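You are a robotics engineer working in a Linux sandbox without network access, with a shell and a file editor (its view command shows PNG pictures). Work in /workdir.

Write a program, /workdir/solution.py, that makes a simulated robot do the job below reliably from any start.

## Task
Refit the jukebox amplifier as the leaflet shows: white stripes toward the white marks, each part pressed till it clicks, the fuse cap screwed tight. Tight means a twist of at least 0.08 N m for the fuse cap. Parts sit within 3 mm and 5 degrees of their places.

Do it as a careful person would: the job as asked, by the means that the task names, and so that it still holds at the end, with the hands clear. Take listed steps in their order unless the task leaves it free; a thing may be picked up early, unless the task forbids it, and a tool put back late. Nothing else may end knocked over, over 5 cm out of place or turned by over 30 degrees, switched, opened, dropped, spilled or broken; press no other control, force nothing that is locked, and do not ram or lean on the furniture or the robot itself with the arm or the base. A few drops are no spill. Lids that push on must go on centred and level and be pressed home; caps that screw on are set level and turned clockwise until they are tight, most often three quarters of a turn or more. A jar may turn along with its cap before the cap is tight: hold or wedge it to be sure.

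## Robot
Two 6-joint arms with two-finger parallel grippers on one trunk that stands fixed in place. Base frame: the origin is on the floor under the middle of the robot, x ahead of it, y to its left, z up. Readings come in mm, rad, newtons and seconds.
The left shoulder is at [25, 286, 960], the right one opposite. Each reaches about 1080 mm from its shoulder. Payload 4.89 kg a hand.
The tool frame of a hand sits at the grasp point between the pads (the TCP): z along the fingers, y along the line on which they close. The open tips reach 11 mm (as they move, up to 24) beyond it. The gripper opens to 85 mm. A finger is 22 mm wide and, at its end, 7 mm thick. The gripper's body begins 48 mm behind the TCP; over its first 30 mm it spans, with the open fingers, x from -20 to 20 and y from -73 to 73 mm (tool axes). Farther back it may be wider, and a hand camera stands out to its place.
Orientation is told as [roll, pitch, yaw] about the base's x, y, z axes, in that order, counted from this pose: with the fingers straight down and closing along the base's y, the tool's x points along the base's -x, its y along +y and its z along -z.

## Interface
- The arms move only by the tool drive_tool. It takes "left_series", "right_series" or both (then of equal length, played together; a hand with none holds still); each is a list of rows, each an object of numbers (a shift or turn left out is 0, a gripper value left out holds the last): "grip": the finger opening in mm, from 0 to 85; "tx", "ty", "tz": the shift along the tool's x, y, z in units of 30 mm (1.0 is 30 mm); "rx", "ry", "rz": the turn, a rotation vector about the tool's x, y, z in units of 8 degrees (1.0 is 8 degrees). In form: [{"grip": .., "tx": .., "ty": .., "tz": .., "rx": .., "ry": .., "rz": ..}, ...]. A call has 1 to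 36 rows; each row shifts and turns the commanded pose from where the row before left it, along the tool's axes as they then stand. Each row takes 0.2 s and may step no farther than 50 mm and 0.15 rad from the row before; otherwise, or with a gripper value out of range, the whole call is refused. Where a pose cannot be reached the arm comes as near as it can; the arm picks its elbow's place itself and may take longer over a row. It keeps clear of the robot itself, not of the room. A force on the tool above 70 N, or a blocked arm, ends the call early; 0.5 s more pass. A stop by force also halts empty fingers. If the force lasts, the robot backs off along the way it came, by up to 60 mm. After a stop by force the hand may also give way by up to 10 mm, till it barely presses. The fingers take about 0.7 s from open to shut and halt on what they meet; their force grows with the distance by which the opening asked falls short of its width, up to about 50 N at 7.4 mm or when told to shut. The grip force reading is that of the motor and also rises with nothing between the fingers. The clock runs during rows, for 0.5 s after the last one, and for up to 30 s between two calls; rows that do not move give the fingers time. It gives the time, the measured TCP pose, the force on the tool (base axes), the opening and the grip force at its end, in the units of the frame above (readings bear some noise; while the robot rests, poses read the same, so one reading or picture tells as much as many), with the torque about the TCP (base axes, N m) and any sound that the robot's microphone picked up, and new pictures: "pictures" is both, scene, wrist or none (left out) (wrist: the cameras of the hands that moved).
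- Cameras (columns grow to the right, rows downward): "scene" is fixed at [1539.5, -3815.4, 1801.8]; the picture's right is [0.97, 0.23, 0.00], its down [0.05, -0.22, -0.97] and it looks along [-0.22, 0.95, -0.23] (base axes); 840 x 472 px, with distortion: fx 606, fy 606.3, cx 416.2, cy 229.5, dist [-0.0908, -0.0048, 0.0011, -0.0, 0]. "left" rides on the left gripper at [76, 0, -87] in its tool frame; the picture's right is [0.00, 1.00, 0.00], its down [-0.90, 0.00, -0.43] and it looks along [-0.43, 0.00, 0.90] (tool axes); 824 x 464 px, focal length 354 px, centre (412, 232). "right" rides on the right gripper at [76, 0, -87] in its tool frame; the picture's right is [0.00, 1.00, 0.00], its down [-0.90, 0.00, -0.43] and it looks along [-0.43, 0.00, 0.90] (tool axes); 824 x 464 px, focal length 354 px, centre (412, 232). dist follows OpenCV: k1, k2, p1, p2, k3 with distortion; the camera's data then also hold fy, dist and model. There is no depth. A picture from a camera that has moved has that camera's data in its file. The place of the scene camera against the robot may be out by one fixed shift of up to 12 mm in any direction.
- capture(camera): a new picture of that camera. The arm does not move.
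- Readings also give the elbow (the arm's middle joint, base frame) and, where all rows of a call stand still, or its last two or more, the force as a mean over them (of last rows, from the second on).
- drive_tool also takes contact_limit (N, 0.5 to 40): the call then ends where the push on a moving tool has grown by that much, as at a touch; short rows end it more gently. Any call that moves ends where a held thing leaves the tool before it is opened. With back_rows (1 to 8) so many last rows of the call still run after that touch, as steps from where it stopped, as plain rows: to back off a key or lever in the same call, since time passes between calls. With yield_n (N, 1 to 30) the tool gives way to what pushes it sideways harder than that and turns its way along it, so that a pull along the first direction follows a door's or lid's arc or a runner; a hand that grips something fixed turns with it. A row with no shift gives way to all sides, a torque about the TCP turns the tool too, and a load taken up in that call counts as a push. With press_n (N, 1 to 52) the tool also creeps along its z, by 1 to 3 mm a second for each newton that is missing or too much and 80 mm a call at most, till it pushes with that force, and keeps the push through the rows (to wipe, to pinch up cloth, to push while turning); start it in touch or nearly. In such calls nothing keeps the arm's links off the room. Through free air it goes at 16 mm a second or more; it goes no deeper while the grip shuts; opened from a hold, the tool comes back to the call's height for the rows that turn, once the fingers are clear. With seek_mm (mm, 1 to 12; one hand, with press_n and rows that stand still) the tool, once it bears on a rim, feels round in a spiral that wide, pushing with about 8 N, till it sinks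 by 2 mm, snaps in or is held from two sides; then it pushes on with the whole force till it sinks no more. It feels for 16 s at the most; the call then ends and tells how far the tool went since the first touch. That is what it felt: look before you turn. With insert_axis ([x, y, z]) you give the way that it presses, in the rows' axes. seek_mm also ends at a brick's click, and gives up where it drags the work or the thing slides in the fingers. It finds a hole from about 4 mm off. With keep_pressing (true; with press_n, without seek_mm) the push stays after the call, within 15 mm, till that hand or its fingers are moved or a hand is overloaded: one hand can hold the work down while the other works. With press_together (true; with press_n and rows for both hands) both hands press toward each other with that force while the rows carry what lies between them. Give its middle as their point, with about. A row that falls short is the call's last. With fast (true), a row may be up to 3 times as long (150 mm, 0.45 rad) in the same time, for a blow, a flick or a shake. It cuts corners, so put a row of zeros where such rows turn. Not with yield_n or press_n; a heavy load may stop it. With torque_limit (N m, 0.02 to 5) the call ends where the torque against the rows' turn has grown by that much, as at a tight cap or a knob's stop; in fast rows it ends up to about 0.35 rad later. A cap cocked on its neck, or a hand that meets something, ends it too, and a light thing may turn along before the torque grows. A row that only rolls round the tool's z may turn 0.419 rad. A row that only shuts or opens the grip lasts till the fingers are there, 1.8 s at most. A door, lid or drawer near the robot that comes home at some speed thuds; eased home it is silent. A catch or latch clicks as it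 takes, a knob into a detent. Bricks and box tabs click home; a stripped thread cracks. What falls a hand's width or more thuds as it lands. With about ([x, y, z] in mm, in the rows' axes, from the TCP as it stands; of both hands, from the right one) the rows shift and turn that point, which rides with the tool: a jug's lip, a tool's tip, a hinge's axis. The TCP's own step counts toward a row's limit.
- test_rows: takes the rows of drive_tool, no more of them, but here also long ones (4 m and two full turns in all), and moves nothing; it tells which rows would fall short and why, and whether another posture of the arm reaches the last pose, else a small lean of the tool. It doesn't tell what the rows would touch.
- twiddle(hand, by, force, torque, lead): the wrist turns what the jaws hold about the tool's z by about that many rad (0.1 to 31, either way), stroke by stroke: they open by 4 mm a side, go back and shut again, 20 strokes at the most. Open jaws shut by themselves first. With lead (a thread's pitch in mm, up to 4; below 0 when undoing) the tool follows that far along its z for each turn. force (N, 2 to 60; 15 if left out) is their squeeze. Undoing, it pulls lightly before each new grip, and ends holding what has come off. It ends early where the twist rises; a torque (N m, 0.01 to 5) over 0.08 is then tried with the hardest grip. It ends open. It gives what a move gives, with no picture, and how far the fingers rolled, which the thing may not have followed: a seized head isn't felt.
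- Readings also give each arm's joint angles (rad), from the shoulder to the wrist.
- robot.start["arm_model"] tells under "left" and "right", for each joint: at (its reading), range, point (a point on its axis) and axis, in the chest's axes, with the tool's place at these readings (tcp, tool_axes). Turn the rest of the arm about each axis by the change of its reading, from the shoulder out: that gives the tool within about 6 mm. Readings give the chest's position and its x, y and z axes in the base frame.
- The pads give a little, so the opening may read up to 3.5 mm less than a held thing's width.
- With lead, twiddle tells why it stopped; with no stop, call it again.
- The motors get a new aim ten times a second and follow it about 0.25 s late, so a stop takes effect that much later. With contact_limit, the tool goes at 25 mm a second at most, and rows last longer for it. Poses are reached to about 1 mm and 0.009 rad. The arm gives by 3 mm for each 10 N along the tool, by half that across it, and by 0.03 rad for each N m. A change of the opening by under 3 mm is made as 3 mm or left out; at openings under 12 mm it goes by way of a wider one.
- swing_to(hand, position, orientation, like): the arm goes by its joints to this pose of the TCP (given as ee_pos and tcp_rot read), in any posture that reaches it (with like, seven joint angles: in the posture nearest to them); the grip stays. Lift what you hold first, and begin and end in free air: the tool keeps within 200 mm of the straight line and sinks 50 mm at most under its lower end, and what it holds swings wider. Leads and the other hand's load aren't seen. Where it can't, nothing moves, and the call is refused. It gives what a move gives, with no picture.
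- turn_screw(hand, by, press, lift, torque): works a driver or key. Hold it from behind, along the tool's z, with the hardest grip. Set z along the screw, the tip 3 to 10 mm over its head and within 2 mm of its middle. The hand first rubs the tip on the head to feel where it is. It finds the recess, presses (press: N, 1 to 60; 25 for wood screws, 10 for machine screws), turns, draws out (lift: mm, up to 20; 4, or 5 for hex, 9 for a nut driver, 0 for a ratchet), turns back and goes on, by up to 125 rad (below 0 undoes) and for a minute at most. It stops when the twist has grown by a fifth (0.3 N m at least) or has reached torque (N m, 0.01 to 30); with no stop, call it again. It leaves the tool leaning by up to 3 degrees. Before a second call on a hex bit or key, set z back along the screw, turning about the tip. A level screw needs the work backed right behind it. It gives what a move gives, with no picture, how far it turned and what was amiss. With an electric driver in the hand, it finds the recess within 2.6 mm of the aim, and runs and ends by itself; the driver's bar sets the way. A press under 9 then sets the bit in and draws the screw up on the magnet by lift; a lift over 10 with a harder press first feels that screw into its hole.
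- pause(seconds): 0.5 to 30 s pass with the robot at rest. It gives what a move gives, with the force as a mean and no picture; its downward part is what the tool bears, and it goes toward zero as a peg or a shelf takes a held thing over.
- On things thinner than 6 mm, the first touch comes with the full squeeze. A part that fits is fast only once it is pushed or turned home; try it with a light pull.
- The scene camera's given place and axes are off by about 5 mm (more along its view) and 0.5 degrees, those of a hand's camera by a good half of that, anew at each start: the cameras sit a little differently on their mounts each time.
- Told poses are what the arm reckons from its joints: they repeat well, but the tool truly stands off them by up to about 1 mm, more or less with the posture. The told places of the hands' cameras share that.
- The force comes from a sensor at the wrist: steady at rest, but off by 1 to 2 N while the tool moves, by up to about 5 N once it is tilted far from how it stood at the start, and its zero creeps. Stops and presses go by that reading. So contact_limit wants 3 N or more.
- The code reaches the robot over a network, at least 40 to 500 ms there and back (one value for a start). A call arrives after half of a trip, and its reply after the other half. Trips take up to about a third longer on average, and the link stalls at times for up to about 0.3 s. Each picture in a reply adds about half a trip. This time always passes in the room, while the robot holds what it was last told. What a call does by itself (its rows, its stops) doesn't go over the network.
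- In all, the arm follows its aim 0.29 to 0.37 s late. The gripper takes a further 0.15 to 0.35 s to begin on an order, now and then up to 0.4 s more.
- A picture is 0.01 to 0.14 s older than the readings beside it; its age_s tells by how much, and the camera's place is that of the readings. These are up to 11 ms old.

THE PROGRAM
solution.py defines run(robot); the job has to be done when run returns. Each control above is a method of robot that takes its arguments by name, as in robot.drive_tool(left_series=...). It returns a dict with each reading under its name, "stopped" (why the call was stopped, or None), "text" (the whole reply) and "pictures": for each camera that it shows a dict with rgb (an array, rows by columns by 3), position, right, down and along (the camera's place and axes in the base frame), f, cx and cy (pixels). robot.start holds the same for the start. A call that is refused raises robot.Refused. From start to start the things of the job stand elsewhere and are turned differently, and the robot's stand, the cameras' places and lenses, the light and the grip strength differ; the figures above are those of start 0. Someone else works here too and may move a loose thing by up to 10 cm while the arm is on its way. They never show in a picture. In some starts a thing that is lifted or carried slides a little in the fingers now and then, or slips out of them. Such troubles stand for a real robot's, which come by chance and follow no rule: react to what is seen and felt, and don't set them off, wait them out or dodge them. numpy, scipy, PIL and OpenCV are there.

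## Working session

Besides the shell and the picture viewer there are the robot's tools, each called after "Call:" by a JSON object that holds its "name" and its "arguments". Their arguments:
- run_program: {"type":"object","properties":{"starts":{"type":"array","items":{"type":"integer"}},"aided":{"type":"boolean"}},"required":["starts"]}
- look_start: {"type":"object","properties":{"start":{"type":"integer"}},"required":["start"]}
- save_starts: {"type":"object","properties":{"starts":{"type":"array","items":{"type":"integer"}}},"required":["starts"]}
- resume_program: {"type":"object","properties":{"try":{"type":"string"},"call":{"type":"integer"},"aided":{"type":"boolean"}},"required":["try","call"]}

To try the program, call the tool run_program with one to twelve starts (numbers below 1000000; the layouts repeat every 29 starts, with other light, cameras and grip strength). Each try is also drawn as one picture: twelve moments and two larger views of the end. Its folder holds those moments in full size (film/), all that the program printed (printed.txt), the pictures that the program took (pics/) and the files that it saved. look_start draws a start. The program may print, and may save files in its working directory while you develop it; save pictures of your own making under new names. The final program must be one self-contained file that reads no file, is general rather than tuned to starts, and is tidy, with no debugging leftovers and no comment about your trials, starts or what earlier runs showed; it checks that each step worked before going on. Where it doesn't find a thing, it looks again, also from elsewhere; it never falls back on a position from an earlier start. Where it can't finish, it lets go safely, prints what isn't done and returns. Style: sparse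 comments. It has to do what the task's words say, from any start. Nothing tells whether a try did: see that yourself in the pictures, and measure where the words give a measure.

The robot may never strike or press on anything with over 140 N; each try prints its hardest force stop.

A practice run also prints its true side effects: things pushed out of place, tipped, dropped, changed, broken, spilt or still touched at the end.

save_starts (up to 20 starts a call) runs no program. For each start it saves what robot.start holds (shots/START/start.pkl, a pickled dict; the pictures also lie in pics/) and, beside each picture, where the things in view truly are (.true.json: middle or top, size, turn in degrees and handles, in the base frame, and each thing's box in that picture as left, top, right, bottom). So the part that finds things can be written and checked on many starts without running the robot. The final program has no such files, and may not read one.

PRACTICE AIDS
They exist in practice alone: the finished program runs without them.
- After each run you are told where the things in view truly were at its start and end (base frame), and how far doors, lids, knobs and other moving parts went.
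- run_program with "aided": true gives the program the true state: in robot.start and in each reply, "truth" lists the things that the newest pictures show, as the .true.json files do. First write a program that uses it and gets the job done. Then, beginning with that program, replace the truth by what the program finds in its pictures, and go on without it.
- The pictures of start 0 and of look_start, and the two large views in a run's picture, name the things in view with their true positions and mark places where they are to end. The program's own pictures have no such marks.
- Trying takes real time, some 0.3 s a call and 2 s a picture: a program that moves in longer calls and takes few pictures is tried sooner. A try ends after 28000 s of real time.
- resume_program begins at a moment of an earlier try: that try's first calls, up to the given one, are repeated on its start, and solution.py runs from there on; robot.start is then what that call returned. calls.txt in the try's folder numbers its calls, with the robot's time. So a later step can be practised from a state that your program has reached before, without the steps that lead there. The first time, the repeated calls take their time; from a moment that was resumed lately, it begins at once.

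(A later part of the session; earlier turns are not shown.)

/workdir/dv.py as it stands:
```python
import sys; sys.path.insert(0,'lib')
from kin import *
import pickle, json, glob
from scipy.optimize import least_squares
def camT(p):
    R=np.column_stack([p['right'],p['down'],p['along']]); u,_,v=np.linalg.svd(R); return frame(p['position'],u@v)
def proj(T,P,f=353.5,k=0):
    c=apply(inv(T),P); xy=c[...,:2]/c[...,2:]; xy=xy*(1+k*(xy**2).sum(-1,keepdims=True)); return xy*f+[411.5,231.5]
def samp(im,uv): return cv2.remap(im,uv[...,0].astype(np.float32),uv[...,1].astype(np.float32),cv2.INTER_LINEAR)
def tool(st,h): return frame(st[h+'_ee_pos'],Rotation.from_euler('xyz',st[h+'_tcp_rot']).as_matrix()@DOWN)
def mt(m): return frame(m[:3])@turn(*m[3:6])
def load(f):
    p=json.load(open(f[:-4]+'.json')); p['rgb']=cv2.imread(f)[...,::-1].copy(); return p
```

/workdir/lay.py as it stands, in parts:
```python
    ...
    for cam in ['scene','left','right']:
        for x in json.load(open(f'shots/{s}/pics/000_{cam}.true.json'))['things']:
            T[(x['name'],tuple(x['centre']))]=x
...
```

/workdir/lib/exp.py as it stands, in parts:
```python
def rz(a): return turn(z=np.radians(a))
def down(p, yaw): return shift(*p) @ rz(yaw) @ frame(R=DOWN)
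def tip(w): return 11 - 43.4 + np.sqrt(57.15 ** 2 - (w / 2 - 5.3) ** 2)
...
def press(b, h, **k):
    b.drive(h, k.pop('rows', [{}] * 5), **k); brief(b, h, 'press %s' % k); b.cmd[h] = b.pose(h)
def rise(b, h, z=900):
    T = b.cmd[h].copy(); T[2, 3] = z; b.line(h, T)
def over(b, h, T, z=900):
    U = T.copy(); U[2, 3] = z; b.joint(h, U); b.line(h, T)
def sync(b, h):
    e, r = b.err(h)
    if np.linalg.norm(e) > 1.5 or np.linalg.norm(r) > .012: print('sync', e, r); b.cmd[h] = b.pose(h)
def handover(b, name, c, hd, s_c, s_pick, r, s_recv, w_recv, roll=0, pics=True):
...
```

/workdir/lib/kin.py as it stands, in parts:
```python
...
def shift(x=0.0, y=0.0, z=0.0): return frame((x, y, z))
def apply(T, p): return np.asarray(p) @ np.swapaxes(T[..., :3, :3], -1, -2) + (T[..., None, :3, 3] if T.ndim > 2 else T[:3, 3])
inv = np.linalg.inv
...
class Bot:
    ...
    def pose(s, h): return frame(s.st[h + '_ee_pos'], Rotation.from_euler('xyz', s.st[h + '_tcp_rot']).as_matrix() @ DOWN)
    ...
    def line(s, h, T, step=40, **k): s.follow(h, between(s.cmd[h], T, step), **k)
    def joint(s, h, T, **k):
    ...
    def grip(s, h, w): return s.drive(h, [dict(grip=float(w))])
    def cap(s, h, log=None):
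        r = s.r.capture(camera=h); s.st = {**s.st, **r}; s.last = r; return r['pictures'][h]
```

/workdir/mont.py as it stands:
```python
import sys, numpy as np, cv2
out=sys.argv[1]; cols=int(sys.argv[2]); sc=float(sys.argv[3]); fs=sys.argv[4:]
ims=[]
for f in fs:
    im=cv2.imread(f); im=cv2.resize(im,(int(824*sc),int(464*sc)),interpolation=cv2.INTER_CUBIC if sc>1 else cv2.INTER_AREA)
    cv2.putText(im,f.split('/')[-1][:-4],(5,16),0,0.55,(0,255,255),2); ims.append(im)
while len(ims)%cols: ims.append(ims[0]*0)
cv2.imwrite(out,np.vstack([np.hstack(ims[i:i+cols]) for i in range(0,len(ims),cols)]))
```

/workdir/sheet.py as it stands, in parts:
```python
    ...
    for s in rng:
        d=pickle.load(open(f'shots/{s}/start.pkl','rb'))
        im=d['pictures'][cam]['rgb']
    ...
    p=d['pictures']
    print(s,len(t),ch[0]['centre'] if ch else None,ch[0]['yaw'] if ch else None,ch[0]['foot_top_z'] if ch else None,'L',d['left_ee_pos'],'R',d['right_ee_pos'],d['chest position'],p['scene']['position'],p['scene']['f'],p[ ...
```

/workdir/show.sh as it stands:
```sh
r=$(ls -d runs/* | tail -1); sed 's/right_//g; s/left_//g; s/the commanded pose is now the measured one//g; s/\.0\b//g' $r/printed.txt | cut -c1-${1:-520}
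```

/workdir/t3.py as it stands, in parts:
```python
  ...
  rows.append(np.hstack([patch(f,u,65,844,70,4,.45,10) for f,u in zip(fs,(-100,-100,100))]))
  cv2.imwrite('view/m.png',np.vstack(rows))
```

```bash
cd /workdir; cat > /tmp/a.py <<'E'
import sys; sys.path.insert(0,'/workdir')
from dv import *
exec(open('lib/exp.py').read())
im=np.full((900,1700,3),255,np.uint8)
P=lambda p:(int(330-p[1]*.5),int(750-p[0]*.5))
Q=lambda p:(int(1200+p[0]*.6),int(450-p[1]*.6))
for b in ((60,420),(60,-420)):
    cv2.circle(im,P(b),int(920*.5),(200,200,200)); cv2.circle(im,P(b),4,(0,0,0),-1)
for s in range(29):
    T={}
    for cam in ['scene','left','right']:
        for x in json.load(open(f'shots/{s}/pics/000_{cam}.true.json'))['things']: T[(x['name'],tuple(x['centre']))]=x
    ch=[x for x in T.values() if 'chassis' in x['name']][0]
    yaw=-90 if s in (11,20) else -45
    Cf=shift(*ch['centre'][:2],730)@rz(yaw)
    st=pickle.load(open(f'shots/{s}/start.pkl','rb'))
    print(s,st['left_ee_pos'],st['left_tcp_rot'],st['right_ee_pos'],st['right_tcp_rot'],[(x['name'],apply(inv(Cf),x['centre']).round().tolist(),x['yaw']) for x in T.values() if 'leaf' in x['name']])
    for x in T.values():
        c=(0,150,0) if x is ch else (0,0,255) if 'leaf' in x['name'] else (0,150,255) if 'block' in x['name'] or 'treat' in x['name'] else (255,0,0) if s in (11,20) else (0,0,0)
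        cv2.circle(im,P(x['centre']),3,c,-1); cv2.circle(im,Q(apply(inv(Cf),x['centre'])),3,c,-1)
for u in range(-600,900,100): cv2.line(im,Q((u,-400)),Q((u,400)),(220,220,220)); cv2.putText(im,str(u),Q((u-20,-430)),0,.4,(0,0,0))
for v in range(-400,500,100): cv2.line(im,Q((-600,v)),Q((800,v)),(220,220,220))
cv2.imwrite('view/m.png',im)
E
python3 /tmp/a.py
```

```text
0 [538.4, 156.5, 1021.4] [0.0, -0.001, 0.0] [539.8, -310.7, 1000.5] [0.0, 0.0, 0.0] []
1 [641.6, 156.1, 1005.5] [0.0, 0.0, 0.0] [500.4, -253.1, 1046.5] [-0.002, 0.002, -0.003] []
2 [520.2, 208.9, 1076.5] [-0.002, 0.0, 0.004] [506.4, -241.2, 1092.6] [0.0, 0.002, 0.0] []
3 [575.6, 410.8, 1000.4] [0.0, -0.002, 0.0] [530.1, -182.0, 1065.2] [0.0, 0.0, 0.0] []
4 [553.5, 306.9, 1013.1] [0.0, 0.0, 0.0] [539.7, -267.3, 1085.5] [0.0, 0.0, 0.0] [('amplifier leaflet', [27.0, 221.0, 133.0], -45.0)]
5 [534.6, 169.2, 1023.9] [0.0, 0.0, 0.0] [519.3, -211.0, 1098.7] [0.0, 0.0, 0.0] []
6 [560.1, 291.7, 1041.1] [0.0, 0.002, -0.002] [583.8, -209.8, 1087.4] [0.0, 0.0, 0.0] []
7 [549.5, 111.3, 1081.0] [-0.002, 0.0, 0.0] [667.6, -441.1, 1066.1] [0.0, 0.0, 0.0] []
8 [517.6, 215.3, 1102.7] [0.0, 0.0, 0.0] [664.0, -379.1, 1035.3] [0.0, -0.002, 0.0] []
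9 [539.8, 150.7, 1006.7] [0.0, 0.002, 0.0] [581.3, -314.7, 1068.3] [0.0, 0.0, 0.0] [('amplifier leaflet', [-2.0, 214.0, 133.0], -45.0)]
10 [541.3, 145.8, 1068.7] [0.0, 0.0, 0.0] [527.9, -289.9, 1065.3] [0.0, -0.002, -0.004] []
11 [468.3, -68.5, 1094.1] [0.002, 0.0, 0.0] [454.6, -504.9, 1052.9] [-0.004, -0.002, 0.0] []
12 [611.0, 273.5, 1095.5] [0.002, 0.002, 0.0] [522.5, -202.0, 1007.9] [-0.002, 0.0, -0.002] []
13 [587.4, 310.0, 1003.1] [0.0, 0.0, 0.0] [554.3, -84.7, 1099.1] [0.002, 0.0, 0.0] [('amplifier leaflet', [71.0, 227.0, 133.0], -45.0)]
14 [518.9, 210.5, 1082.9] [0.001, 0.001, 0.0] [611.1, -275.2, 1040.4] [0.0, -0.002, 0.0] []
15 [543.1, 137.8, 1086.4] [0.0, 0.0, 0.0] [652.7, -414.0, 1040.1] [0.0, 0.0, 0.0] []
16 [583.2, 332.2, 1107.4] [0.0, 0.0, -0.004] [672.6, -213.7, 1008.5] [0.0, 0.0, 0.0] []
17 [570.0, 305.0, 1019.4] [0.0, 0.0, 0.0] [569.7, -204.3, 1102.4] [0.0, -0.001, 0.0] []
18 [681.0, 412.1, 1039.8] [0.0, 0.0, 0.0] [646.1, -254.3, 1099.4] [0.0, 0.0, 0.0] []
19 [546.3, 124.8, 1022.2] [0.0, 0.0, 0.0] [654.7, -370.8, 1000.7] [0.0, -0.002, 0.0] []
20 [556.3, -69.5, 1054.9] [0.0, 0.0, 0.0] [396.2, -459.6, 1056.6] [0.002, 0.0, 0.002] []
21 [578.1, 229.2, 1037.2] [0.0, 0.0, 0.0] [649.8, -253.2, 1084.5] [0.0, 0.0, 0.0] []
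22 [601.9, 375.7, 1043.8] [-0.002, 0.001, -0.002] [548.6, -118.1, 1057.2] [0.0, 0.0, 0.0] []
23 [677.2, 369.3, 1077.8] [0.0, 0.0, -0.002] [533.6, -171.9, 1098.8] [0.0, 0.0, 0.0] []
24 [474.6, 372.4, 1108.3] [0.0, 0.0, 0.0] [537.1, -162.4, 1024.9] [0.0, 0.0, -0.002] []
25 [614.7, 191.5, 1074.9] [0.0, -0.002, 0.0] [538.5, -297.1, 1050.5] [0.0, 0.0, 0.0] [('amplifier leaflet', [-4.0, 216.0, 133.0], -45.0)]
26 [530.2, 277.8, 1002.4] [-0.002, 0.0, 0.0] [606.4, -244.1, 1062.4] [0.0, 0.0, 0.0] []
27 [646.7, 207.5, 1046.2] [0.0, -0.002, 0.0] [597.4, -281.6, 1101.3] [0.0, 0.0, 0.0] [('amplifier leaflet', [29.0, 214.0, 133.0], -45.0)]
28 [657.8, 268.0, 1012.5] [0.0, 0.0, 0.0] [596.7, -295.5, 1006.5] [0.0, 0.002, -0.002] []
```

View /workdir/view/m.png

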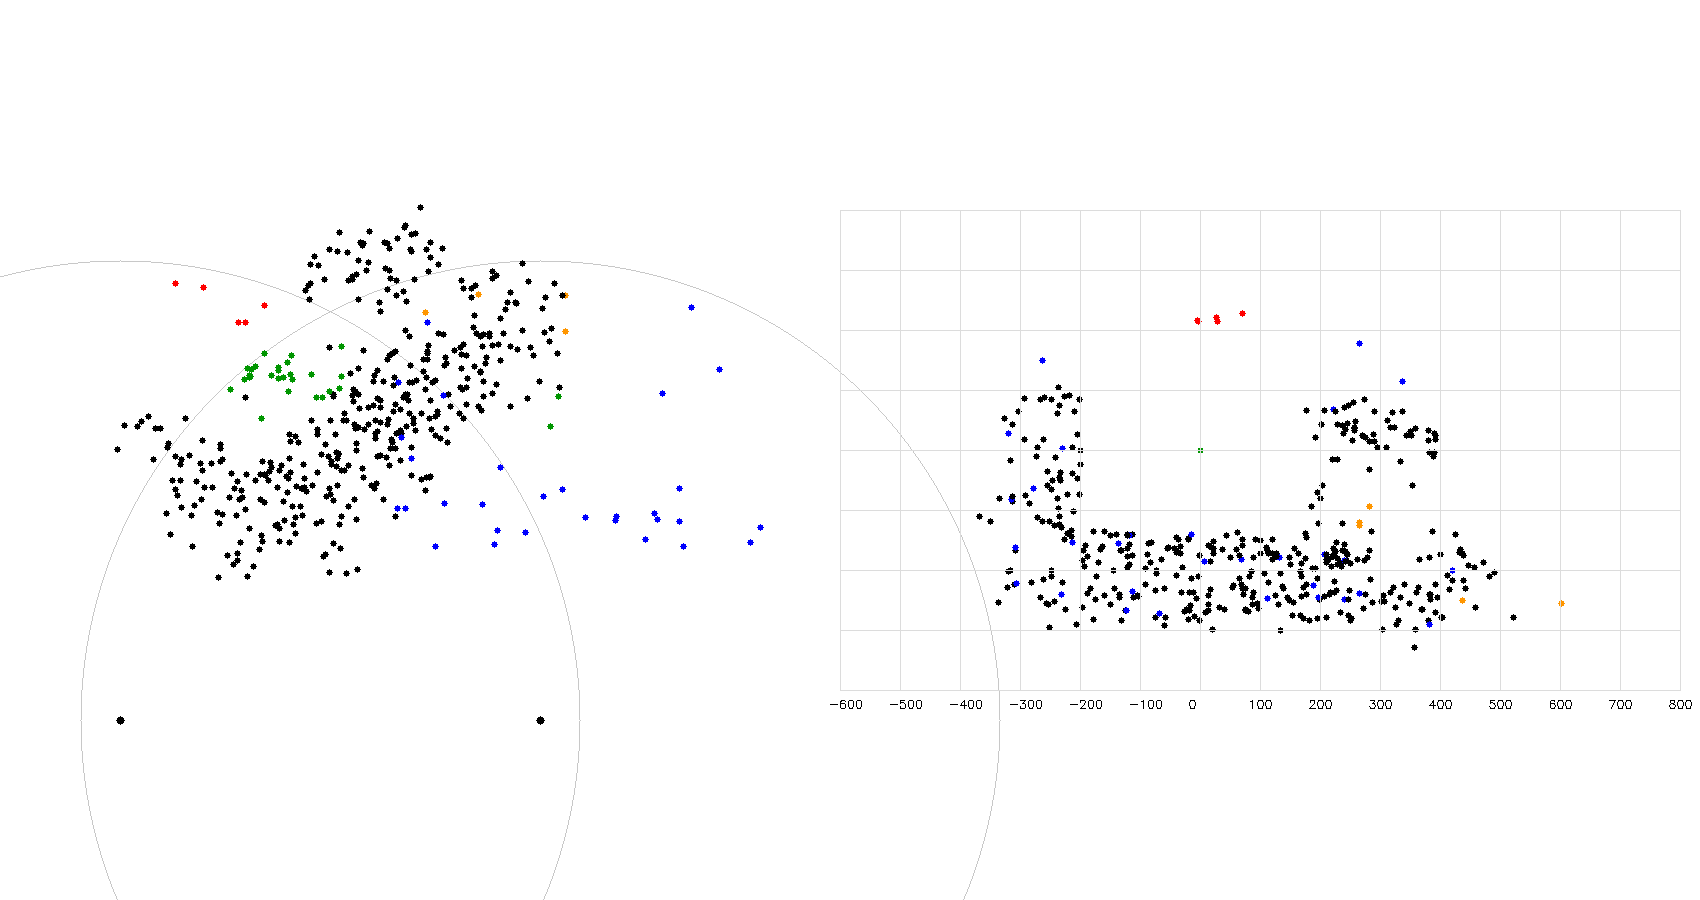

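```bash
cd /workdir; cat lib/kin.py lib/exp.py > solution.py; cat >> solution.py <<'E'
def mine(b, name):
    p = b.pose('left')[:3, 3]
    return min((t for t in b.st['truth'] if t['name'] == name), key=lambda t: np.linalg.norm(p - t['centre']))
def one(b, name, c, hd, s_c, s_pick, r, s_recv, w, sock, clear, keyed=False):
    h = 'left'; print('=====', name)
    b.joint('left', down((450, 300, 1000), 0))
    handover(b, name, c, hd, s_c, s_pick, r, s_recv, w, roll=-90, pics=False)
    T = down(apply(C, [sock[0] + 1.5, sock[1], sock[2] + s_recv + tip(w) + clear]), 45); over(b, h, T, 960); b.cap(h); t = mine(b, name); print(t)
    if keyed:
        d = (-45 - t['yaw'] + 180) % 360 - 180; print('turn', d)
        rise(b, h, 960); over(b, h, down(T[:3, 3], 45 + d), 960)
    press(b, h, press_n=40, seek_mm=3); print(mine(b, name))
    if not b.st.get('heard'): press(b, h, press_n=48, rows=[{}] * 10); print(mine(b, name))
    b.grip(h, w + 12); rise(b, h, 960); sync(b, h); b.cap(h); print(mine(b, name))
def run(robot):
    b = Bot(robot)
    one(b, 'pilot bulb', (739, -211, 735.2), 103, 13, 2, 5.2, 15, 10.4, (52, -66, 64), 4)
    one(b, 'lamp cover', (555, 79, 741), -46, 18.5, 4, 11, 17, 22, (52, -66, 84), 4)
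    one(b, 'small valve', (763, -262, 740.3), -97, 19, 7, 10.3, 21, 20.6, (-10, -64, 62), 10)
    one(b, 'valve shield', (578, -3, 743.7), -162, 30, 16, 13.75, 36, 27.5, (-10, -64, 107), 4)
    one(b, 'capacitor', (896, -371, 747), -18, 29, 24, 17, 42, 34, (0, 68, 66), 13, True)
    one(b, 'tall valve', (682, -141, 747), 6, 43, 9, 16.3, 48, 42, (-105, 0, 66), 13, True)
E
```

```text
(no output)
```

Call:
{"name": "run_program", "arguments": {"starts": [0], "aided": true}}

```text
start 0: the program crashed; ended at 143 s after 68 calls; force stops 1, the hardest at 70 N; side effects: none; picture: runs/015_start0/film.png
truly, at the start (base frame, mm): amplifier chassis middle [752.0, 80.0, 787.0], turned -45.0 degrees; cartridge fuse middle [793.0, -194.0, 750.0], turned -45.0 degrees; small valve middle [834.0, -319.0, 740.0], turned 178.0 degrees; valve shield middle [416.0, 179.0, 744.0], turned -18.0 degrees; small valve middle [763.0, -262.0, 740.0], turned 83.0 degrees; valve shield middle [611.0, 220.0, 744.0], turned 115.0 degrees; small valve middle [930.0, -291.0, 740.0], turned -65.0 degrees; valve shield middle [578.0, -3.0, 744.0], turned -72.0 degrees; capacitor middle [896.0, -371.0, 747.0], turned 72.0 degrees; tall valve middle [682.0, -141.0, 750.0], turned 121.0 degrees; output valve middle [1004.0, -118.0, 746.0], turned -57.0 degrees; output valve middle [651.0, -48.0, 746.0], turned -17.0 degrees; fuse cap middle [453.0, 27.0, 742.0], turned 22.0 degrees; pilot bulb middle [739.0, -211.0, 735.0], turned -77.0 degrees; lamp cover middle [555.0, 79.0, 741.0], turned -46.0 degrees; volume knob middle [590.0, -101.0, 740.0], turned -2.0 degrees
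truly, at the end (base frame, mm): amplifier chassis middle [752.0, 80.0, 787.0], turned -45.0 degrees; cartridge fuse middle [793.0, -194.0, 750.0], turned -45.0 degrees; small valve middle [834.0, -319.0, 740.0], turned 178.0 degrees; valve shield middle [416.0, 179.0, 744.0], turned -18.0 degrees; small valve middle [699.0, 42.0, 811.0], turned -39.0 degrees; valve shield middle [611.0, 220.0, 744.0], turned 115.0 degrees; small valve middle [930.0, -291.0, 740.0], turned -65.0 degrees; valve shield middle [578.0, -3.0, 744.0], turned -72.0 degrees; capacitor middle [896.0, -371.0, 747.0], turned 72.0 degrees; tall valve middle [682.0, -141.0, 750.0], turned 121.0 degrees; output valve middle [1004.0, -118.0, 746.0], turned -57.0 degrees; output valve middle [651.0, -48.0, 746.0], turned -17.0 degrees; fuse cap middle [453.0, 27.0, 742.0], turned 22.0 degrees; lamp cover middle [742.0, -4.0, 804.0], turned -25.0 degrees; volume knob middle [590.0, -101.0, 740.0], turned -2.0 degrees
0.0, -291.0, 740.0], -65.0, 90, [728.0, 752.0])]
{'name': 'small valve', 'centre': [700.0, 40.0, 821.0], 'size': [21.0, 21.0, 52.0], 'yaw': -40.0, 'tilt': 0, 'foot_top_z': [795.0, 848.0]}
stopped stopped in row 5 (left hand): it sank and bears again, or is held from two sides; the commanded pose is now the measured one
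press {'press_n': 40, 'seek_mm': 3} 134.6 left_ee_pos: [700.0, 41.8, 836.6] | left_tcp_rot: [0.011, -0.007, 0.786] | left_force: [-3.7, 0.4, 3.8] | left_mean force: [-1.3, 1.67, 10.12] | left_torque: [-0.08, -0.03, 0.01] | left_width: 20.4 | left_grasp_force: 50.2 | the left tool went since the first touch: [-0.3, 0.4, -4.6] | heard: snap | stops so far: 1, the hardest at 70 N | stopped in row 5 (left hand): it sank and bears again, or is held from two sides; the commanded pose is now the measured one
{'name': 'small valve', 'centre': [699.0, 42.0, 811.0], 'size': [21.0, 21.0, 52.0], 'yaw': -40.0, 'tilt': 0, 'foot_top_z': [785.0, 837.0]}
{'name': 'small valve', 'centre': [699.0, 42.0, 811.0], 'size': [21.0, 21.0, 52.0], 'yaw': -39.0, 'tilt': 0, 'foot_top_z': [785.0, 837.0]}
===== valve shield
Traceback (most recent call last):
  File "solution.py", line 152, in run
    one(b, 'valve shield', (578, -3, 743.7), -162, 30, 16, 13.75, 36, 27.5, (-10, -64, 107), 4)
    ~~~^^^^^^^^^^^^^^^^^^^^^^^^^^^^^^^^^^^^^^^^^^^^^^^^^^^^^^^^^^^^^^^^^^^^^^^^^^^^^^^^^^^^^^^^
  File "solution.py", line 139, in one
    handover(b, name, c, hd, s_c, s_pick, r, s_recv, w, roll=-90, pics=False)
    ~~~~~~~~^^^^^^^^^^^^^^^^^^^^^^^^^^^^^^^^^^^^^^^^^^^^^^^^^^^^^^^^^^^^^^^^^
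  File "solution.py", line 121, in handover
    b.grip('right', 2 * r + 14); over(b, 'right', down(p, hd)); b.grip('right', 0); brief(b, 'right', 'pick'); rise(b, 'right')
                                 ~~~~^^^^^^^^^^^^^^^^^^^^^^^^^
  File "solution.py", line 114, in over
    U = T.copy(); U[2, 3] = z; b.joint(h, U); b.line(h, T)
                               ~~~~~~~^^^^^^
  File "solution.py", line 89, in joint
    assert np.isfinite(q0).all() and np.isfinite(q1).all(), (q0, q1)
           ^^^^^^^^^^^^^^^^^^^^^^^^^^^^^^^^^^^^^^^^^^^^^^^
AssertionError: (array([-0.29901943, -0.2445181 ,  2.15431626,  1.90979816,  1.57079633,
       -0.29901943]), array([nan, nan, nan, nan, nan, nan]))
```

```bash
cd /workdir; bash show.sh 480 | grep -v '^  T\|^(array'; sed -n 60,70p runs/015_start0/calls.txt; cd runs/015_start0/pics; python3 ../../../mont.py /workdir/view/m.png 2 1 $(ls 0[1-9]*.png | head -6)
```

```text
===== pilot bulb
pick 10.9 ee_pos: [741.6, -222.3, 755.8] | tcp_rot: [0.003, 0.003, 1.794] | force: [-0.7, -0.3, -0.1] | mean force: [-0.61, -0.2, 0.05] | torque: [0.04, -0.11, 0.01] | width: 10.4 | grasp_force: 50
at 21.2 ee_pos: [520.5, 21.4, 911.4] | tcp_rot: [-0.785, 0.003, 0] | force: [-0.1, 1.8, 1.4] | torque: [-0.1, 0.04, 0.08] | width: 24.4 | grasp_force: 0
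closed 22.8 ee_pos: [520.4, 21.3, 911.5] | tcp_rot: [-0.787, 0.004, 0] | force: [-0.2, 0.9, 1.8] | mean force: [-0.19, 1.26, 1.54] | torque: [-0.13, 0.02, 0.08] | width: 10.4 | grasp_force: 49.6
[-1, -1.3, -1.2]
{'name': 'pilot bulb', 'centre': [743, -5, 811], 'size': [10, 10, 26], 'yaw': -47, 'tilt': 1, 'foot_top_z': [798, 824]}
stopped stopped in row 5 (left hand): it sank and bears again, or is held from two sides; 
press {'press_n': 40, 'seek_mm': 3} 38.8 ee_pos: [742.1, -3.7, 825.1] | tcp_rot: [0.007, -0.002, 0.784] | force: [-2.9, 0.5, 2.6] | mean force: [-1.8, 2.19, 9.62] | torque: [0.01, 0.02, 0.03] | width: 10.4 | grasp_force: 50.1 | the left tool went since the first touch: [-0.6, 0.7, -6.6] | heard: snap | stopped in row 5 (left hand): it sank and bears again, or is held from two sides; 
{'name': 'pilot bulb', 'centre': [742, -4, 799], 'size': [10, 10, 26], 'yaw': -47, 'tilt': 1, 'foot_top_z': [786, 812]}
{'name': 'pilot bulb', 'centre': [742, -4, 799], 'size': [10, 10, 26], 'yaw': -47, 'tilt': 0, 'foot_top_z': [786, 812]}
===== lamp cover
stopped stopped in row 4 (right hand): the force on the tool passed its limit at 70 N (the readings are from after the stop); 
pick 54.9 ee_pos: [545.1, 90.8, 763.4] | tcp_rot: [-0.005, 0, -0.803] | force: [0, -0.5, 1.5] | mean force: [-0.21, -0.37, 0.56] | torque: [-0.01, 0.04, 0.02] | width: 21.6 | grasp_force: 49.8 | stops so far: 1, the hardest at 70 N
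at 67.3 ee_pos: [521.2, 17.3, 915.4] | tcp_rot: [-0.785, 0.003, -0.005] | force: [-0.5, 1.6, 0.8] | torque: [-0.12, -0.02, 0.12] | width: 36.4 | grasp_force: 0 | stops so far: 1, the hardest at 70 N
closed 68.9 ee_pos: [521.5, 20.3, 913.8] | tcp_rot: [-0.777, 0.003, -0.002] | force: [0.4, 10.4, 0.7] | mean force: [0.27, 8.19, 0.01] | torque: [0.1, -0.04, 0.11] | width: 22 | grasp_force: 49.6 | stops so far: 1, the hardest at 70 N
[-2.3, -11.5, 4.2]
{'name': 'lamp cover', 'centre': [743, -5, 835], 'size': [22, 22, 37], 'yaw': -38, 'tilt': 0, 'foot_top_z': [816, 853]}
stopped stopped in row 5 (left hand): it sank and bears again, or is held from two sides; 
press {'press_n': 40, 'seek_mm': 3} 89.3 ee_pos: [742.2, -3.4, 814.9] | tcp_rot: [0, 0.01, 0.756] | force: [-2.2, -0.3, 5] | mean force: [-0.56, 0.34, 11.14] | torque: [-0.05, 0.12, -0.02] | width: 21.2 | grasp_force: 49.7 | the left tool went since the first touch: [-1, 1.7, -20.2] | heard: snap | stops so far: 1, the hardest at 70 N | stopped in row 5 (left hand): it sank and bears again, or is held from two sides; 
{'name': 'lamp cover', 'centre': [742, -4, 804], 'size': [22, 22, 37], 'yaw': -25, 'tilt': 0, 'foot_top_z': [785, 822]}
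{'name': 'lamp cover', 'centre': [742, -4, 804], 'size': [22, 22, 37], 'yaw': -25, 'tilt': 0, 'foot_top_z': [785, 822]}
===== small valve
pick 105.4 ee_pos: [763.3, -249.7, 755.1] | tcp_rot: [-0.005, -0.004, -1.689] | force: [0, 0, -0.2] | mean force: [-0.09, 0.07, -0.05] | torque: [-0.01, 0, 0.02] | width: 20.4 | grasp_force: 49.7 | stops so far: 1, the hardest at 70 N
at 118.1 ee_pos: [520.6, 17.3, 915.9] | tcp_rot: [-0.784, 0.007, 0.005] | force: [-0.7, 0.9, 0.9] | torque: [-0.06, -0.03, 0.14] | width: 34 | grasp_force: 0.1 | stops so far: 1, the hardest at 70 N
closed 119.9 ee_pos: [520.6, 17.3, 915.9] | tcp_rot: [-0.785, 0.007, 0.007] | force: [-0.7, 1.5, 1.1] | mean force: [-0.72, 1.08, 1.11] | torque: [-0.31, -0.02, 0.27] | width: 20.4 | grasp_force: 49.9 | stops so far: 1, the hardest at 70 N
[-1.1, -2.4, -1.3]
{'name': 'small valve', 'centre': [700, 40, 821], 'size': [21, 21, 52], 'yaw': -40, 'tilt': 0, 'foot_top_z': [795, 848]}
stopped stopped in row 5 (left hand): it sank and bears again, or is held from two sides; 
press {'press_n': 40, 'seek_mm': 3} 134.6 ee_pos: [700, 41.8, 836.6] | tcp_rot: [0.011, -0.007, 0.786] | force: [-3.7, 0.4, 3.8] | mean force: [-1.3, 1.67, 10.12] | torque: [-0.08, -0.03, 0.01] | width: 20.4 | grasp_force: 50.2 | the left tool went since the first touch: [-0.3, 0.4, -4.6] | heard: snap | stops so far: 1, the hardest at 70 N | stopped in row 5 (left hand): it sank and bears again, or is held from two sides; 
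{'name': 'small valve', 'centre': [699, 42, 811], 'size': [21, 21, 52], 'yaw': -40, 'tilt': 0, 'foot_top_z': [785, 837]}
{'name': 'small valve', 'centre': [699, 42, 811], 'size': [21, 21, 52], 'yaw': -39, 'tilt': 0, 'foot_top_z': [785, 837]}
===== valve shield
Traceback (most recent call last):
  File "solution.py", line 152, in run
    one(b, 'valve shield', (578, -3, 743.7), -162, 30, 16, 13.75, 36, 27.5, (-10, -64, 107), 4)
    ~~~^^^^^^^^^^^^^^^^^^^^^^^^^^^^^^^^^^^^^^^^^^^^^^^^^^^^^^^^^^^^^^^^^^^^^^^^^^^^^^^^^^^^^^^^
  File "solution.py", line 139, in one
    handover(b, name, c, hd, s_c, s_pick, r, s_recv, w, roll=-90, pics=False)
    ~~~~~~~~^^^^^^^^^^^^^^^^^^^^^^^^^^^^^^^^^^^^^^^^^^^^^^^^^^^^^^^^^^^^^^^^^
  File "solution.py", line 121, in handover
    b.grip('right', 2 * r + 14); over(b, 'right', down(p, hd)); b.grip('right', 0); brief(b, 'right', 'pick'); rise(b, 'right')
                                 ~~~~^^^^^^^^^^^^^^^^^^^^^^^^^
  File "solution.py", line 114, in over
    U = T.copy(); U[2, 3] = z; b.joint(h, U); b.line(h, T)
                               ~~~~~~~^^^^^^
  File "solution.py", line 89, in joint
    assert np.isfinite(q0).all() and np.isfinite(q1).all(), (q0, q1)
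           ^^^^^^^^^^^^^^^^^^^^^^^^^^^^^^^^^^^^^^^^^^^^^^^
AssertionError: (array([-0.29901943, -0.2445181 ,  2.15431626,  1.90979816,  1.57079633,
       -0.29901943]), array([nan, nan, nan, nan, nan, nan]))
60 129.3 s drive_tool
61 130.8 s drive_tool
62 131.1 s capture
63 134.6 s drive_tool
64 136.6 s drive_tool
65 138.3 s drive_tool
66 138.6 s capture
67 141.7 s drive_tool
68 143.2 s drive_tool
```

View /workdir/view/m.png

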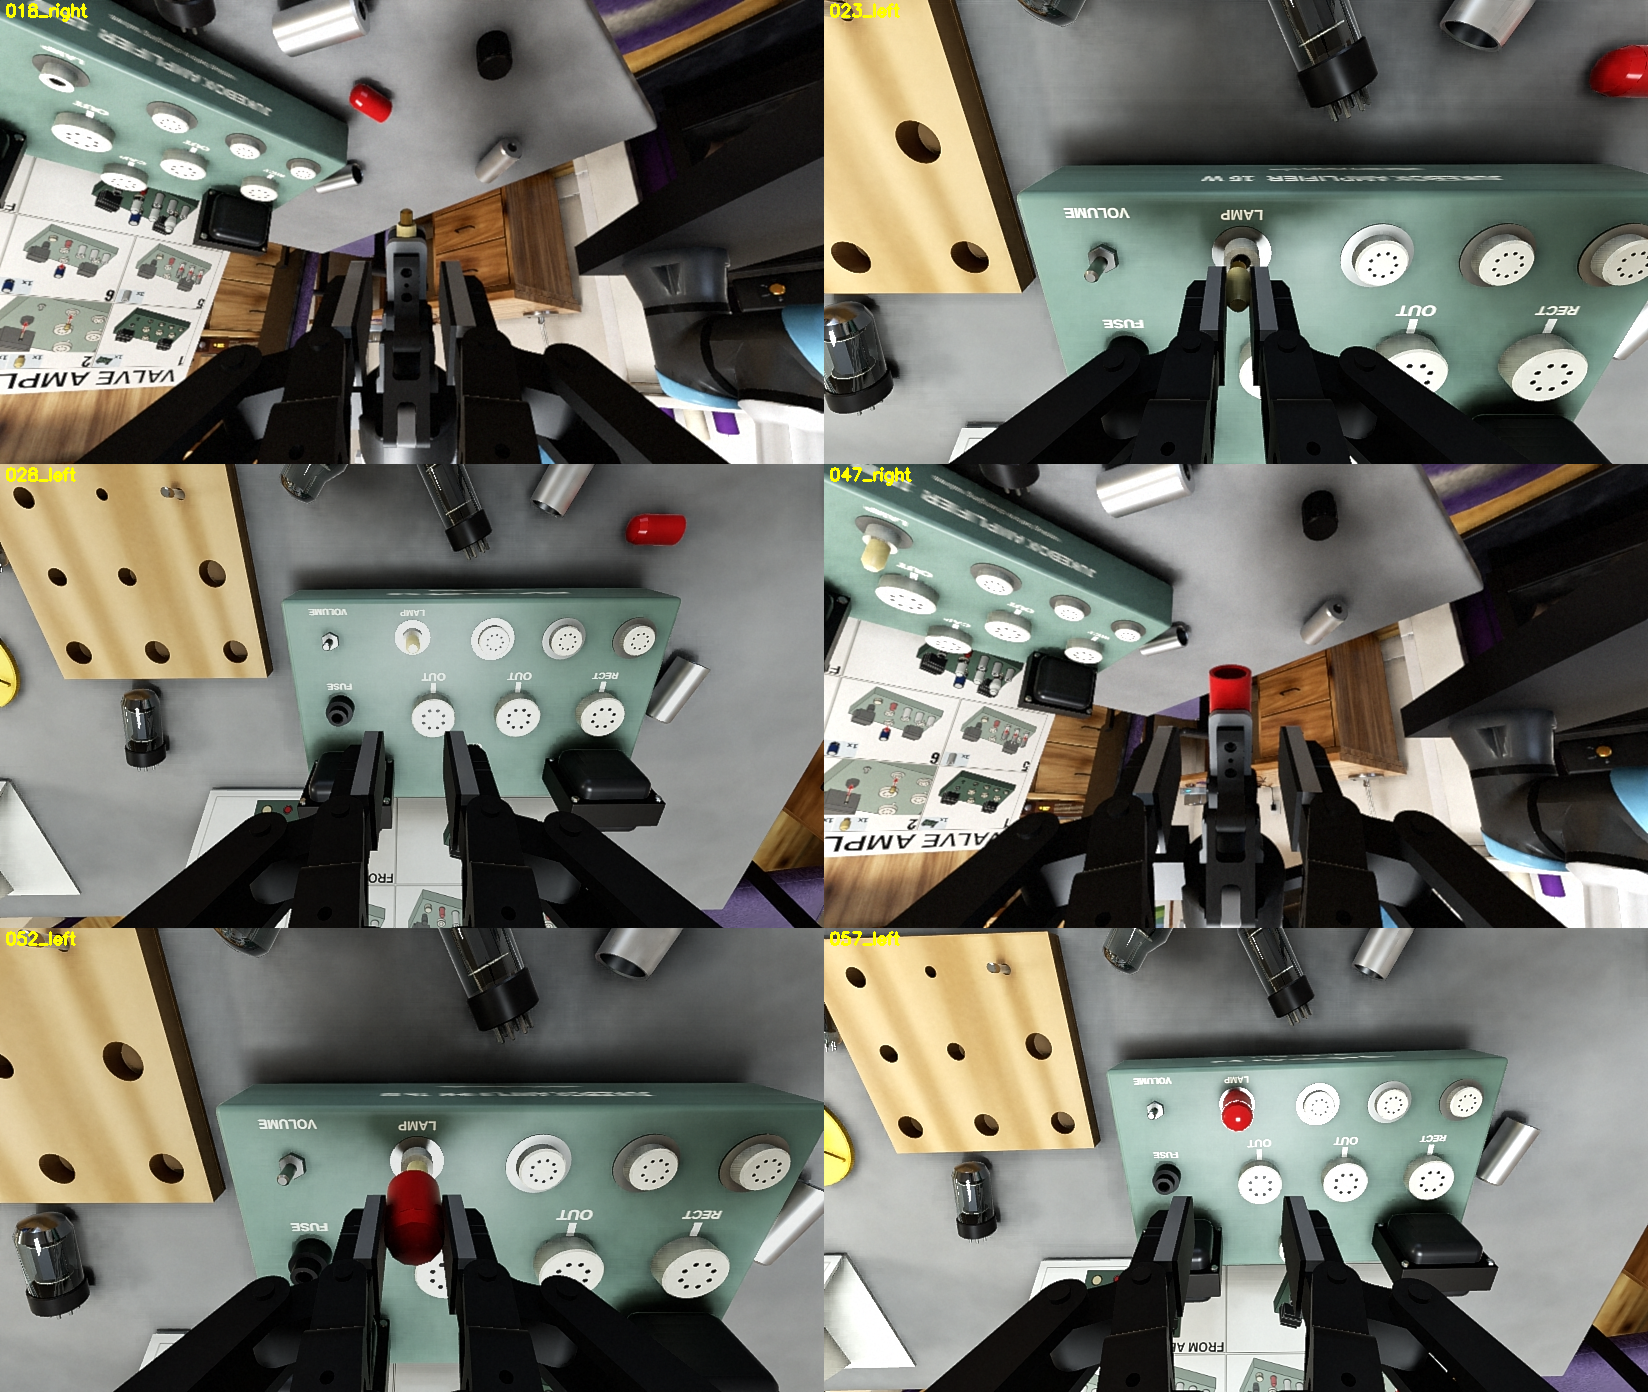

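```bash
cd /workdir; python3 - <<'E'
s=open('solution.py').read()
i=s.index("    one(b, 'pilot bulb'"); j=s.index("    one(b, 'valve shield'")
s=s[:i]+s[j:]
s=s.replace("(578, -3, 743.7), -162","(578, -3, 743.7), -145")
open('solution.py','w').write(s)
E
```

```text
(no output)
```

Call:
{"name": "resume_program", "arguments": {"try": "015_start0", "call": 65, "aided": true}}

```text
start 0: the program crashed; ended at 143 s after 2 calls; force stops 1, the hardest at 70 N; side effects: none; picture: runs/016_start0/film.png
truly, at the start (base frame, mm): amplifier chassis middle [752.0, 80.0, 787.0], turned -45.0 degrees; cartridge fuse middle [793.0, -194.0, 750.0], turned -45.0 degrees; small valve middle [834.0, -319.0, 740.0], turned 178.0 degrees; valve shield middle [416.0, 179.0, 744.0], turned -18.0 degrees; small valve middle [763.0, -262.0, 740.0], turned 83.0 degrees; valve shield middle [611.0, 220.0, 744.0], turned 115.0 degrees; small valve middle [930.0, -291.0, 740.0], turned -65.0 degrees; valve shield middle [578.0, -3.0, 744.0], turned -72.0 degrees; capacitor middle [896.0, -371.0, 747.0], turned 72.0 degrees; tall valve middle [682.0, -141.0, 750.0], turned 121.0 degrees; output valve middle [1004.0, -118.0, 746.0], turned -57.0 degrees; output valve middle [651.0, -48.0, 746.0], turned -17.0 degrees; fuse cap middle [453.0, 27.0, 742.0], turned 22.0 degrees; pilot bulb middle [739.0, -211.0, 735.0], turned -77.0 degrees; lamp cover middle [555.0, 79.0, 741.0], turned -46.0 degrees; volume knob middle [590.0, -101.0, 740.0], turned -2.0 degrees
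truly, at the end (base frame, mm): amplifier chassis middle [752.0, 80.0, 787.0], turned -45.0 degrees; cartridge fuse middle [793.0, -194.0, 750.0], turned -45.0 degrees; small valve middle [834.0, -319.0, 740.0], turned 178.0 degrees; valve shield middle [416.0, 179.0, 744.0], turned -18.0 degrees; small valve middle [699.0, 42.0, 811.0], turned -39.0 degrees; valve shield middle [611.0, 220.0, 744.0], turned 115.0 degrees; small valve middle [930.0, -291.0, 740.0], turned -65.0 degrees; valve shield middle [578.0, -3.0, 744.0], turned -72.0 degrees; capacitor middle [896.0, -371.0, 747.0], turned 72.0 degrees; tall valve middle [682.0, -141.0, 750.0], turned 121.0 degrees; output valve middle [1004.0, -118.0, 746.0], turned -57.0 degrees; output valve middle [651.0, -48.0, 746.0], turned -17.0 degrees; fuse cap middle [453.0, 27.0, 742.0], turned 22.0 degrees; pilot bulb middle [742.0, -4.0, 799.0], turned -47.0 degrees; lamp cover middle [742.0, -4.0, 804.0], turned -25.0 degrees; volume knob middle [590.0, -101.0, 740.0], turned -2.0 degrees
===== valve shield
Traceback (most recent call last):
  File "solution.py", line 149, in run
    one(b, 'valve shield', (578, -3, 743.7), -145, 30, 16, 13.75, 36, 27.5, (-10, -64, 107), 4)
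    ~~~^^^^^^^^^^^^^^^^^^^^^^^^^^^^^^^^^^^^^^^^^^^^^^^^^^^^^^^^^^^^^^^^^^^^^^^^^^^^^^^^^^^^^^^^
  File "solution.py", line 139, in one
    handover(b, name, c, hd, s_c, s_pick, r, s_recv, w, roll=-90, pics=False)
    ~~~~~~~~^^^^^^^^^^^^^^^^^^^^^^^^^^^^^^^^^^^^^^^^^^^^^^^^^^^^^^^^^^^^^^^^^
  File "solution.py", line 121, in handover
    b.grip('right', 2 * r + 14); over(b, 'right', down(p, hd)); b.grip('right', 0); brief(b, 'right', 'pick'); rise(b, 'right')
                                 ~~~~^^^^^^^^^^^^^^^^^^^^^^^^^
  File "solution.py", line 114, in over
    U = T.copy(); U[2, 3] = z; b.joint(h, U); b.line(h, T)
                               ~~~~~~~^^^^^^
  File "solution.py", line 89, in joint
    assert np.isfinite(q0).all() and np.isfinite(q1).all(), (q0, q1)
           ^^^^^^^^^^^^^^^^^^^^^^^^^^^^^^^^^^^^^^^^^^^^^^^
AssertionError: (array([-0.29378912, -0.2407624 ,  2.14888912,  1.90709497,  1.5742511 ,
       -0.29779033]), array([nan, nan, nan, nan, nan, nan]))
```

```bash
cd /workdir; sed -i 's/(578, -3, 743.7), -145/(578, -3, 743.7), -168/' solution.py
```

```text
(no output)
```

Call:
{"name": "resume_program", "arguments": {"try": "015_start0", "call": 65, "aided": true}}

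```text
start 0: the program ran to its end; ended at 324 s after 74 calls; force stops 0; side effects: none; picture: runs/017_start0/film.png
truly, at the start (base frame, mm): amplifier chassis middle [752.0, 80.0, 787.0], turned -45.0 degrees; cartridge fuse middle [793.0, -194.0, 750.0], turned -45.0 degrees; small valve middle [834.0, -319.0, 740.0], turned 178.0 degrees; valve shield middle [416.0, 179.0, 744.0], turned -18.0 degrees; small valve middle [763.0, -262.0, 740.0], turned 83.0 degrees; valve shield middle [611.0, 220.0, 744.0], turned 115.0 degrees; small valve middle [930.0, -291.0, 740.0], turned -65.0 degrees; valve shield middle [578.0, -3.0, 744.0], turned -72.0 degrees; capacitor middle [896.0, -371.0, 747.0], turned 72.0 degrees; tall valve middle [682.0, -141.0, 750.0], turned 121.0 degrees; output valve middle [1004.0, -118.0, 746.0], turned -57.0 degrees; output valve middle [651.0, -48.0, 746.0], turned -17.0 degrees; fuse cap middle [453.0, 27.0, 742.0], turned 22.0 degrees; pilot bulb middle [739.0, -211.0, 735.0], turned -77.0 degrees; lamp cover middle [555.0, 79.0, 741.0], turned -46.0 degrees; volume knob middle [590.0, -101.0, 740.0], turned -2.0 degrees
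truly, at the end (base frame, mm): amplifier chassis middle [752.0, 80.0, 787.0], turned -45.0 degrees; small valve middle [834.0, -319.0, 740.0], turned 178.0 degrees; valve shield middle [416.0, 179.0, 744.0], turned -18.0 degrees; small valve middle [699.0, 42.0, 811.0], turned -39.0 degrees; valve shield middle [611.0, 220.0, 744.0], turned 115.0 degrees; small valve middle [930.0, -291.0, 740.0], turned -65.0 degrees; valve shield middle [699.0, 42.0, 815.0], turned -135.0 degrees; capacitor middle [800.0, 128.0, 825.0], turned -46.0 degrees; tall valve middle [677.0, 154.0, 839.0], turned -43.0 degrees; output valve middle [1004.0, -118.0, 746.0], turned -57.0 degrees; output valve middle [651.0, -48.0, 746.0], turned -17.0 degrees; fuse cap middle [453.0, 27.0, 742.0], turned 22.0 degrees; lamp cover middle [742.0, -4.0, 804.0], turned -25.0 degrees; volume knob middle [590.0, -101.0, 740.0], turned -2.0 degrees; amplifier leaflet middle [960.0, 188.0, 863.0], turned -46.0 degrees; valve block middle [875.0, -190.0, 739.0], turned -45.0 degrees
 1, 'foot_top_z': [785.0, 865.0]}
sync [-1.  -2.5 19.8] [ 0.01  -0.004 -0.   ]
{'name': 'capacitor', 'centre': [800.0, 128.0, 825.0], 'size': [34.0, 34.0, 78.0], 'yaw': -46.0, 'tilt': 1, 'foot_top_z': [785.0, 865.0]}
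===== tall valve
pick 268.6 right_ee_pos: [649.1, -144.5, 760.1] | right_tcp_rot: [-0.004, -0.003, 0.105] | right_force: [-0.4, -1.2, 0.9] | right_mean force: [-0.15, -0.77, 0.5] | right_torque: [0.13, 0.01, 0.0] | right_width: 32.8 | right_grasp_force: 49.7 | stops so far: 1, the hardest at 70 N
at 279.1 left_ee_pos: [520.5, 33.3, 934.0] | left_tcp_rot: [-0.786, 0.0, -0.005] | left_force: [-0.4, 1.2, 1.1] | left_torque: [-0.06, 0.0, 0.12] | left_width: 56.4 | left_grasp_force: 0.1 | stops so far: 1, the hardest at 70 N
(array([ 0.1, -0.4, -1. ]), array([-0.002,  0.004,  0.004])) (array([ 0.8, -0.7,  0.1]), array([0.001, 0.001, 0.003]))
closed 281.4 left_ee_pos: [520.6, 32.7, 936.3] | left_tcp_rot: [-0.791, -0.003, -0.005] | left_force: [-0.2, -0.6, 6.2] | left_mean force: [-0.56, -0.57, 5.15] | left_torque: [-0.49, 0.04, 0.19] | left_width: 42.0 | left_grasp_force: 49.8 | stops so far: 1, the hardest at 70 N
[-1.0, -0.8, -6.0]
  T [([520.0, 13.0, 911.0], -105.0, 40, [854.0, 968.0])]
{'name': 'tall valve', 'centre': [678.0, 154.0, 850.0], 'size': [42.0, 42.0, 106.0], 'yaw': -57.0, 'tilt': 5, 'foot_top_z': [795.0, 904.0]}
turn 12.0
press {'press_n': 40, 'seek_mm': 3} 316.2 left_ee_pos: [679.2, 154.6, 872.1] | left_tcp_rot: [0.002, 0.005, 0.974] | left_force: [-3.2, -1.7, 9.1] | left_mean force: [-0.86, 2.35, 7.47] | left_torque: [-0.19, 0.14, 0.01] | left_width: 41.6 | left_grasp_force: 48.2 | the left tool went since the first touch: [0.6, 1.2, -0.1] | stops so far: 1, the hardest at 70 N
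{'name': 'tall valve', 'centre': [678.0, 154.0, 840.0], 'size': [42.0, 42.0, 106.0], 'yaw': -44.0, 'tilt': 1, 'foot_top_z': [786.0, 894.0]}
press {'press_n': 48} 319.1 left_ee_pos: [678.1, 155.0, 868.4] | left_tcp_rot: [0.0, -0.005, 0.99] | left_force: [-14.7, 1.5, 45.0] | left_mean force: [-13.22, 0.74, 39.08] | left_torque: [0.0, 0.42, -0.03] | left_width: 41.6 | left_grasp_force: 49.0 | heard: snap | stops so far: 1, the hardest at 70 N
{'name': 'tall valve', 'centre': [677.0, 154.0, 839.0], 'size': [42.0, 42.0, 106.0], 'yaw': -43.0, 'tilt': 0, 'foot_top_z': [786.0, 892.0]}
sync [-2.3 -1.1 20.7] [-0.003  0.003  0.   ]
{'name': 'tall valve', 'centre': [677.0, 154.0, 839.0], 'size': [42.0, 42.0, 106.0], 'yaw': -43.0, 'tilt': 0, 'foot_top_z': [786.0, 892.0]}
```

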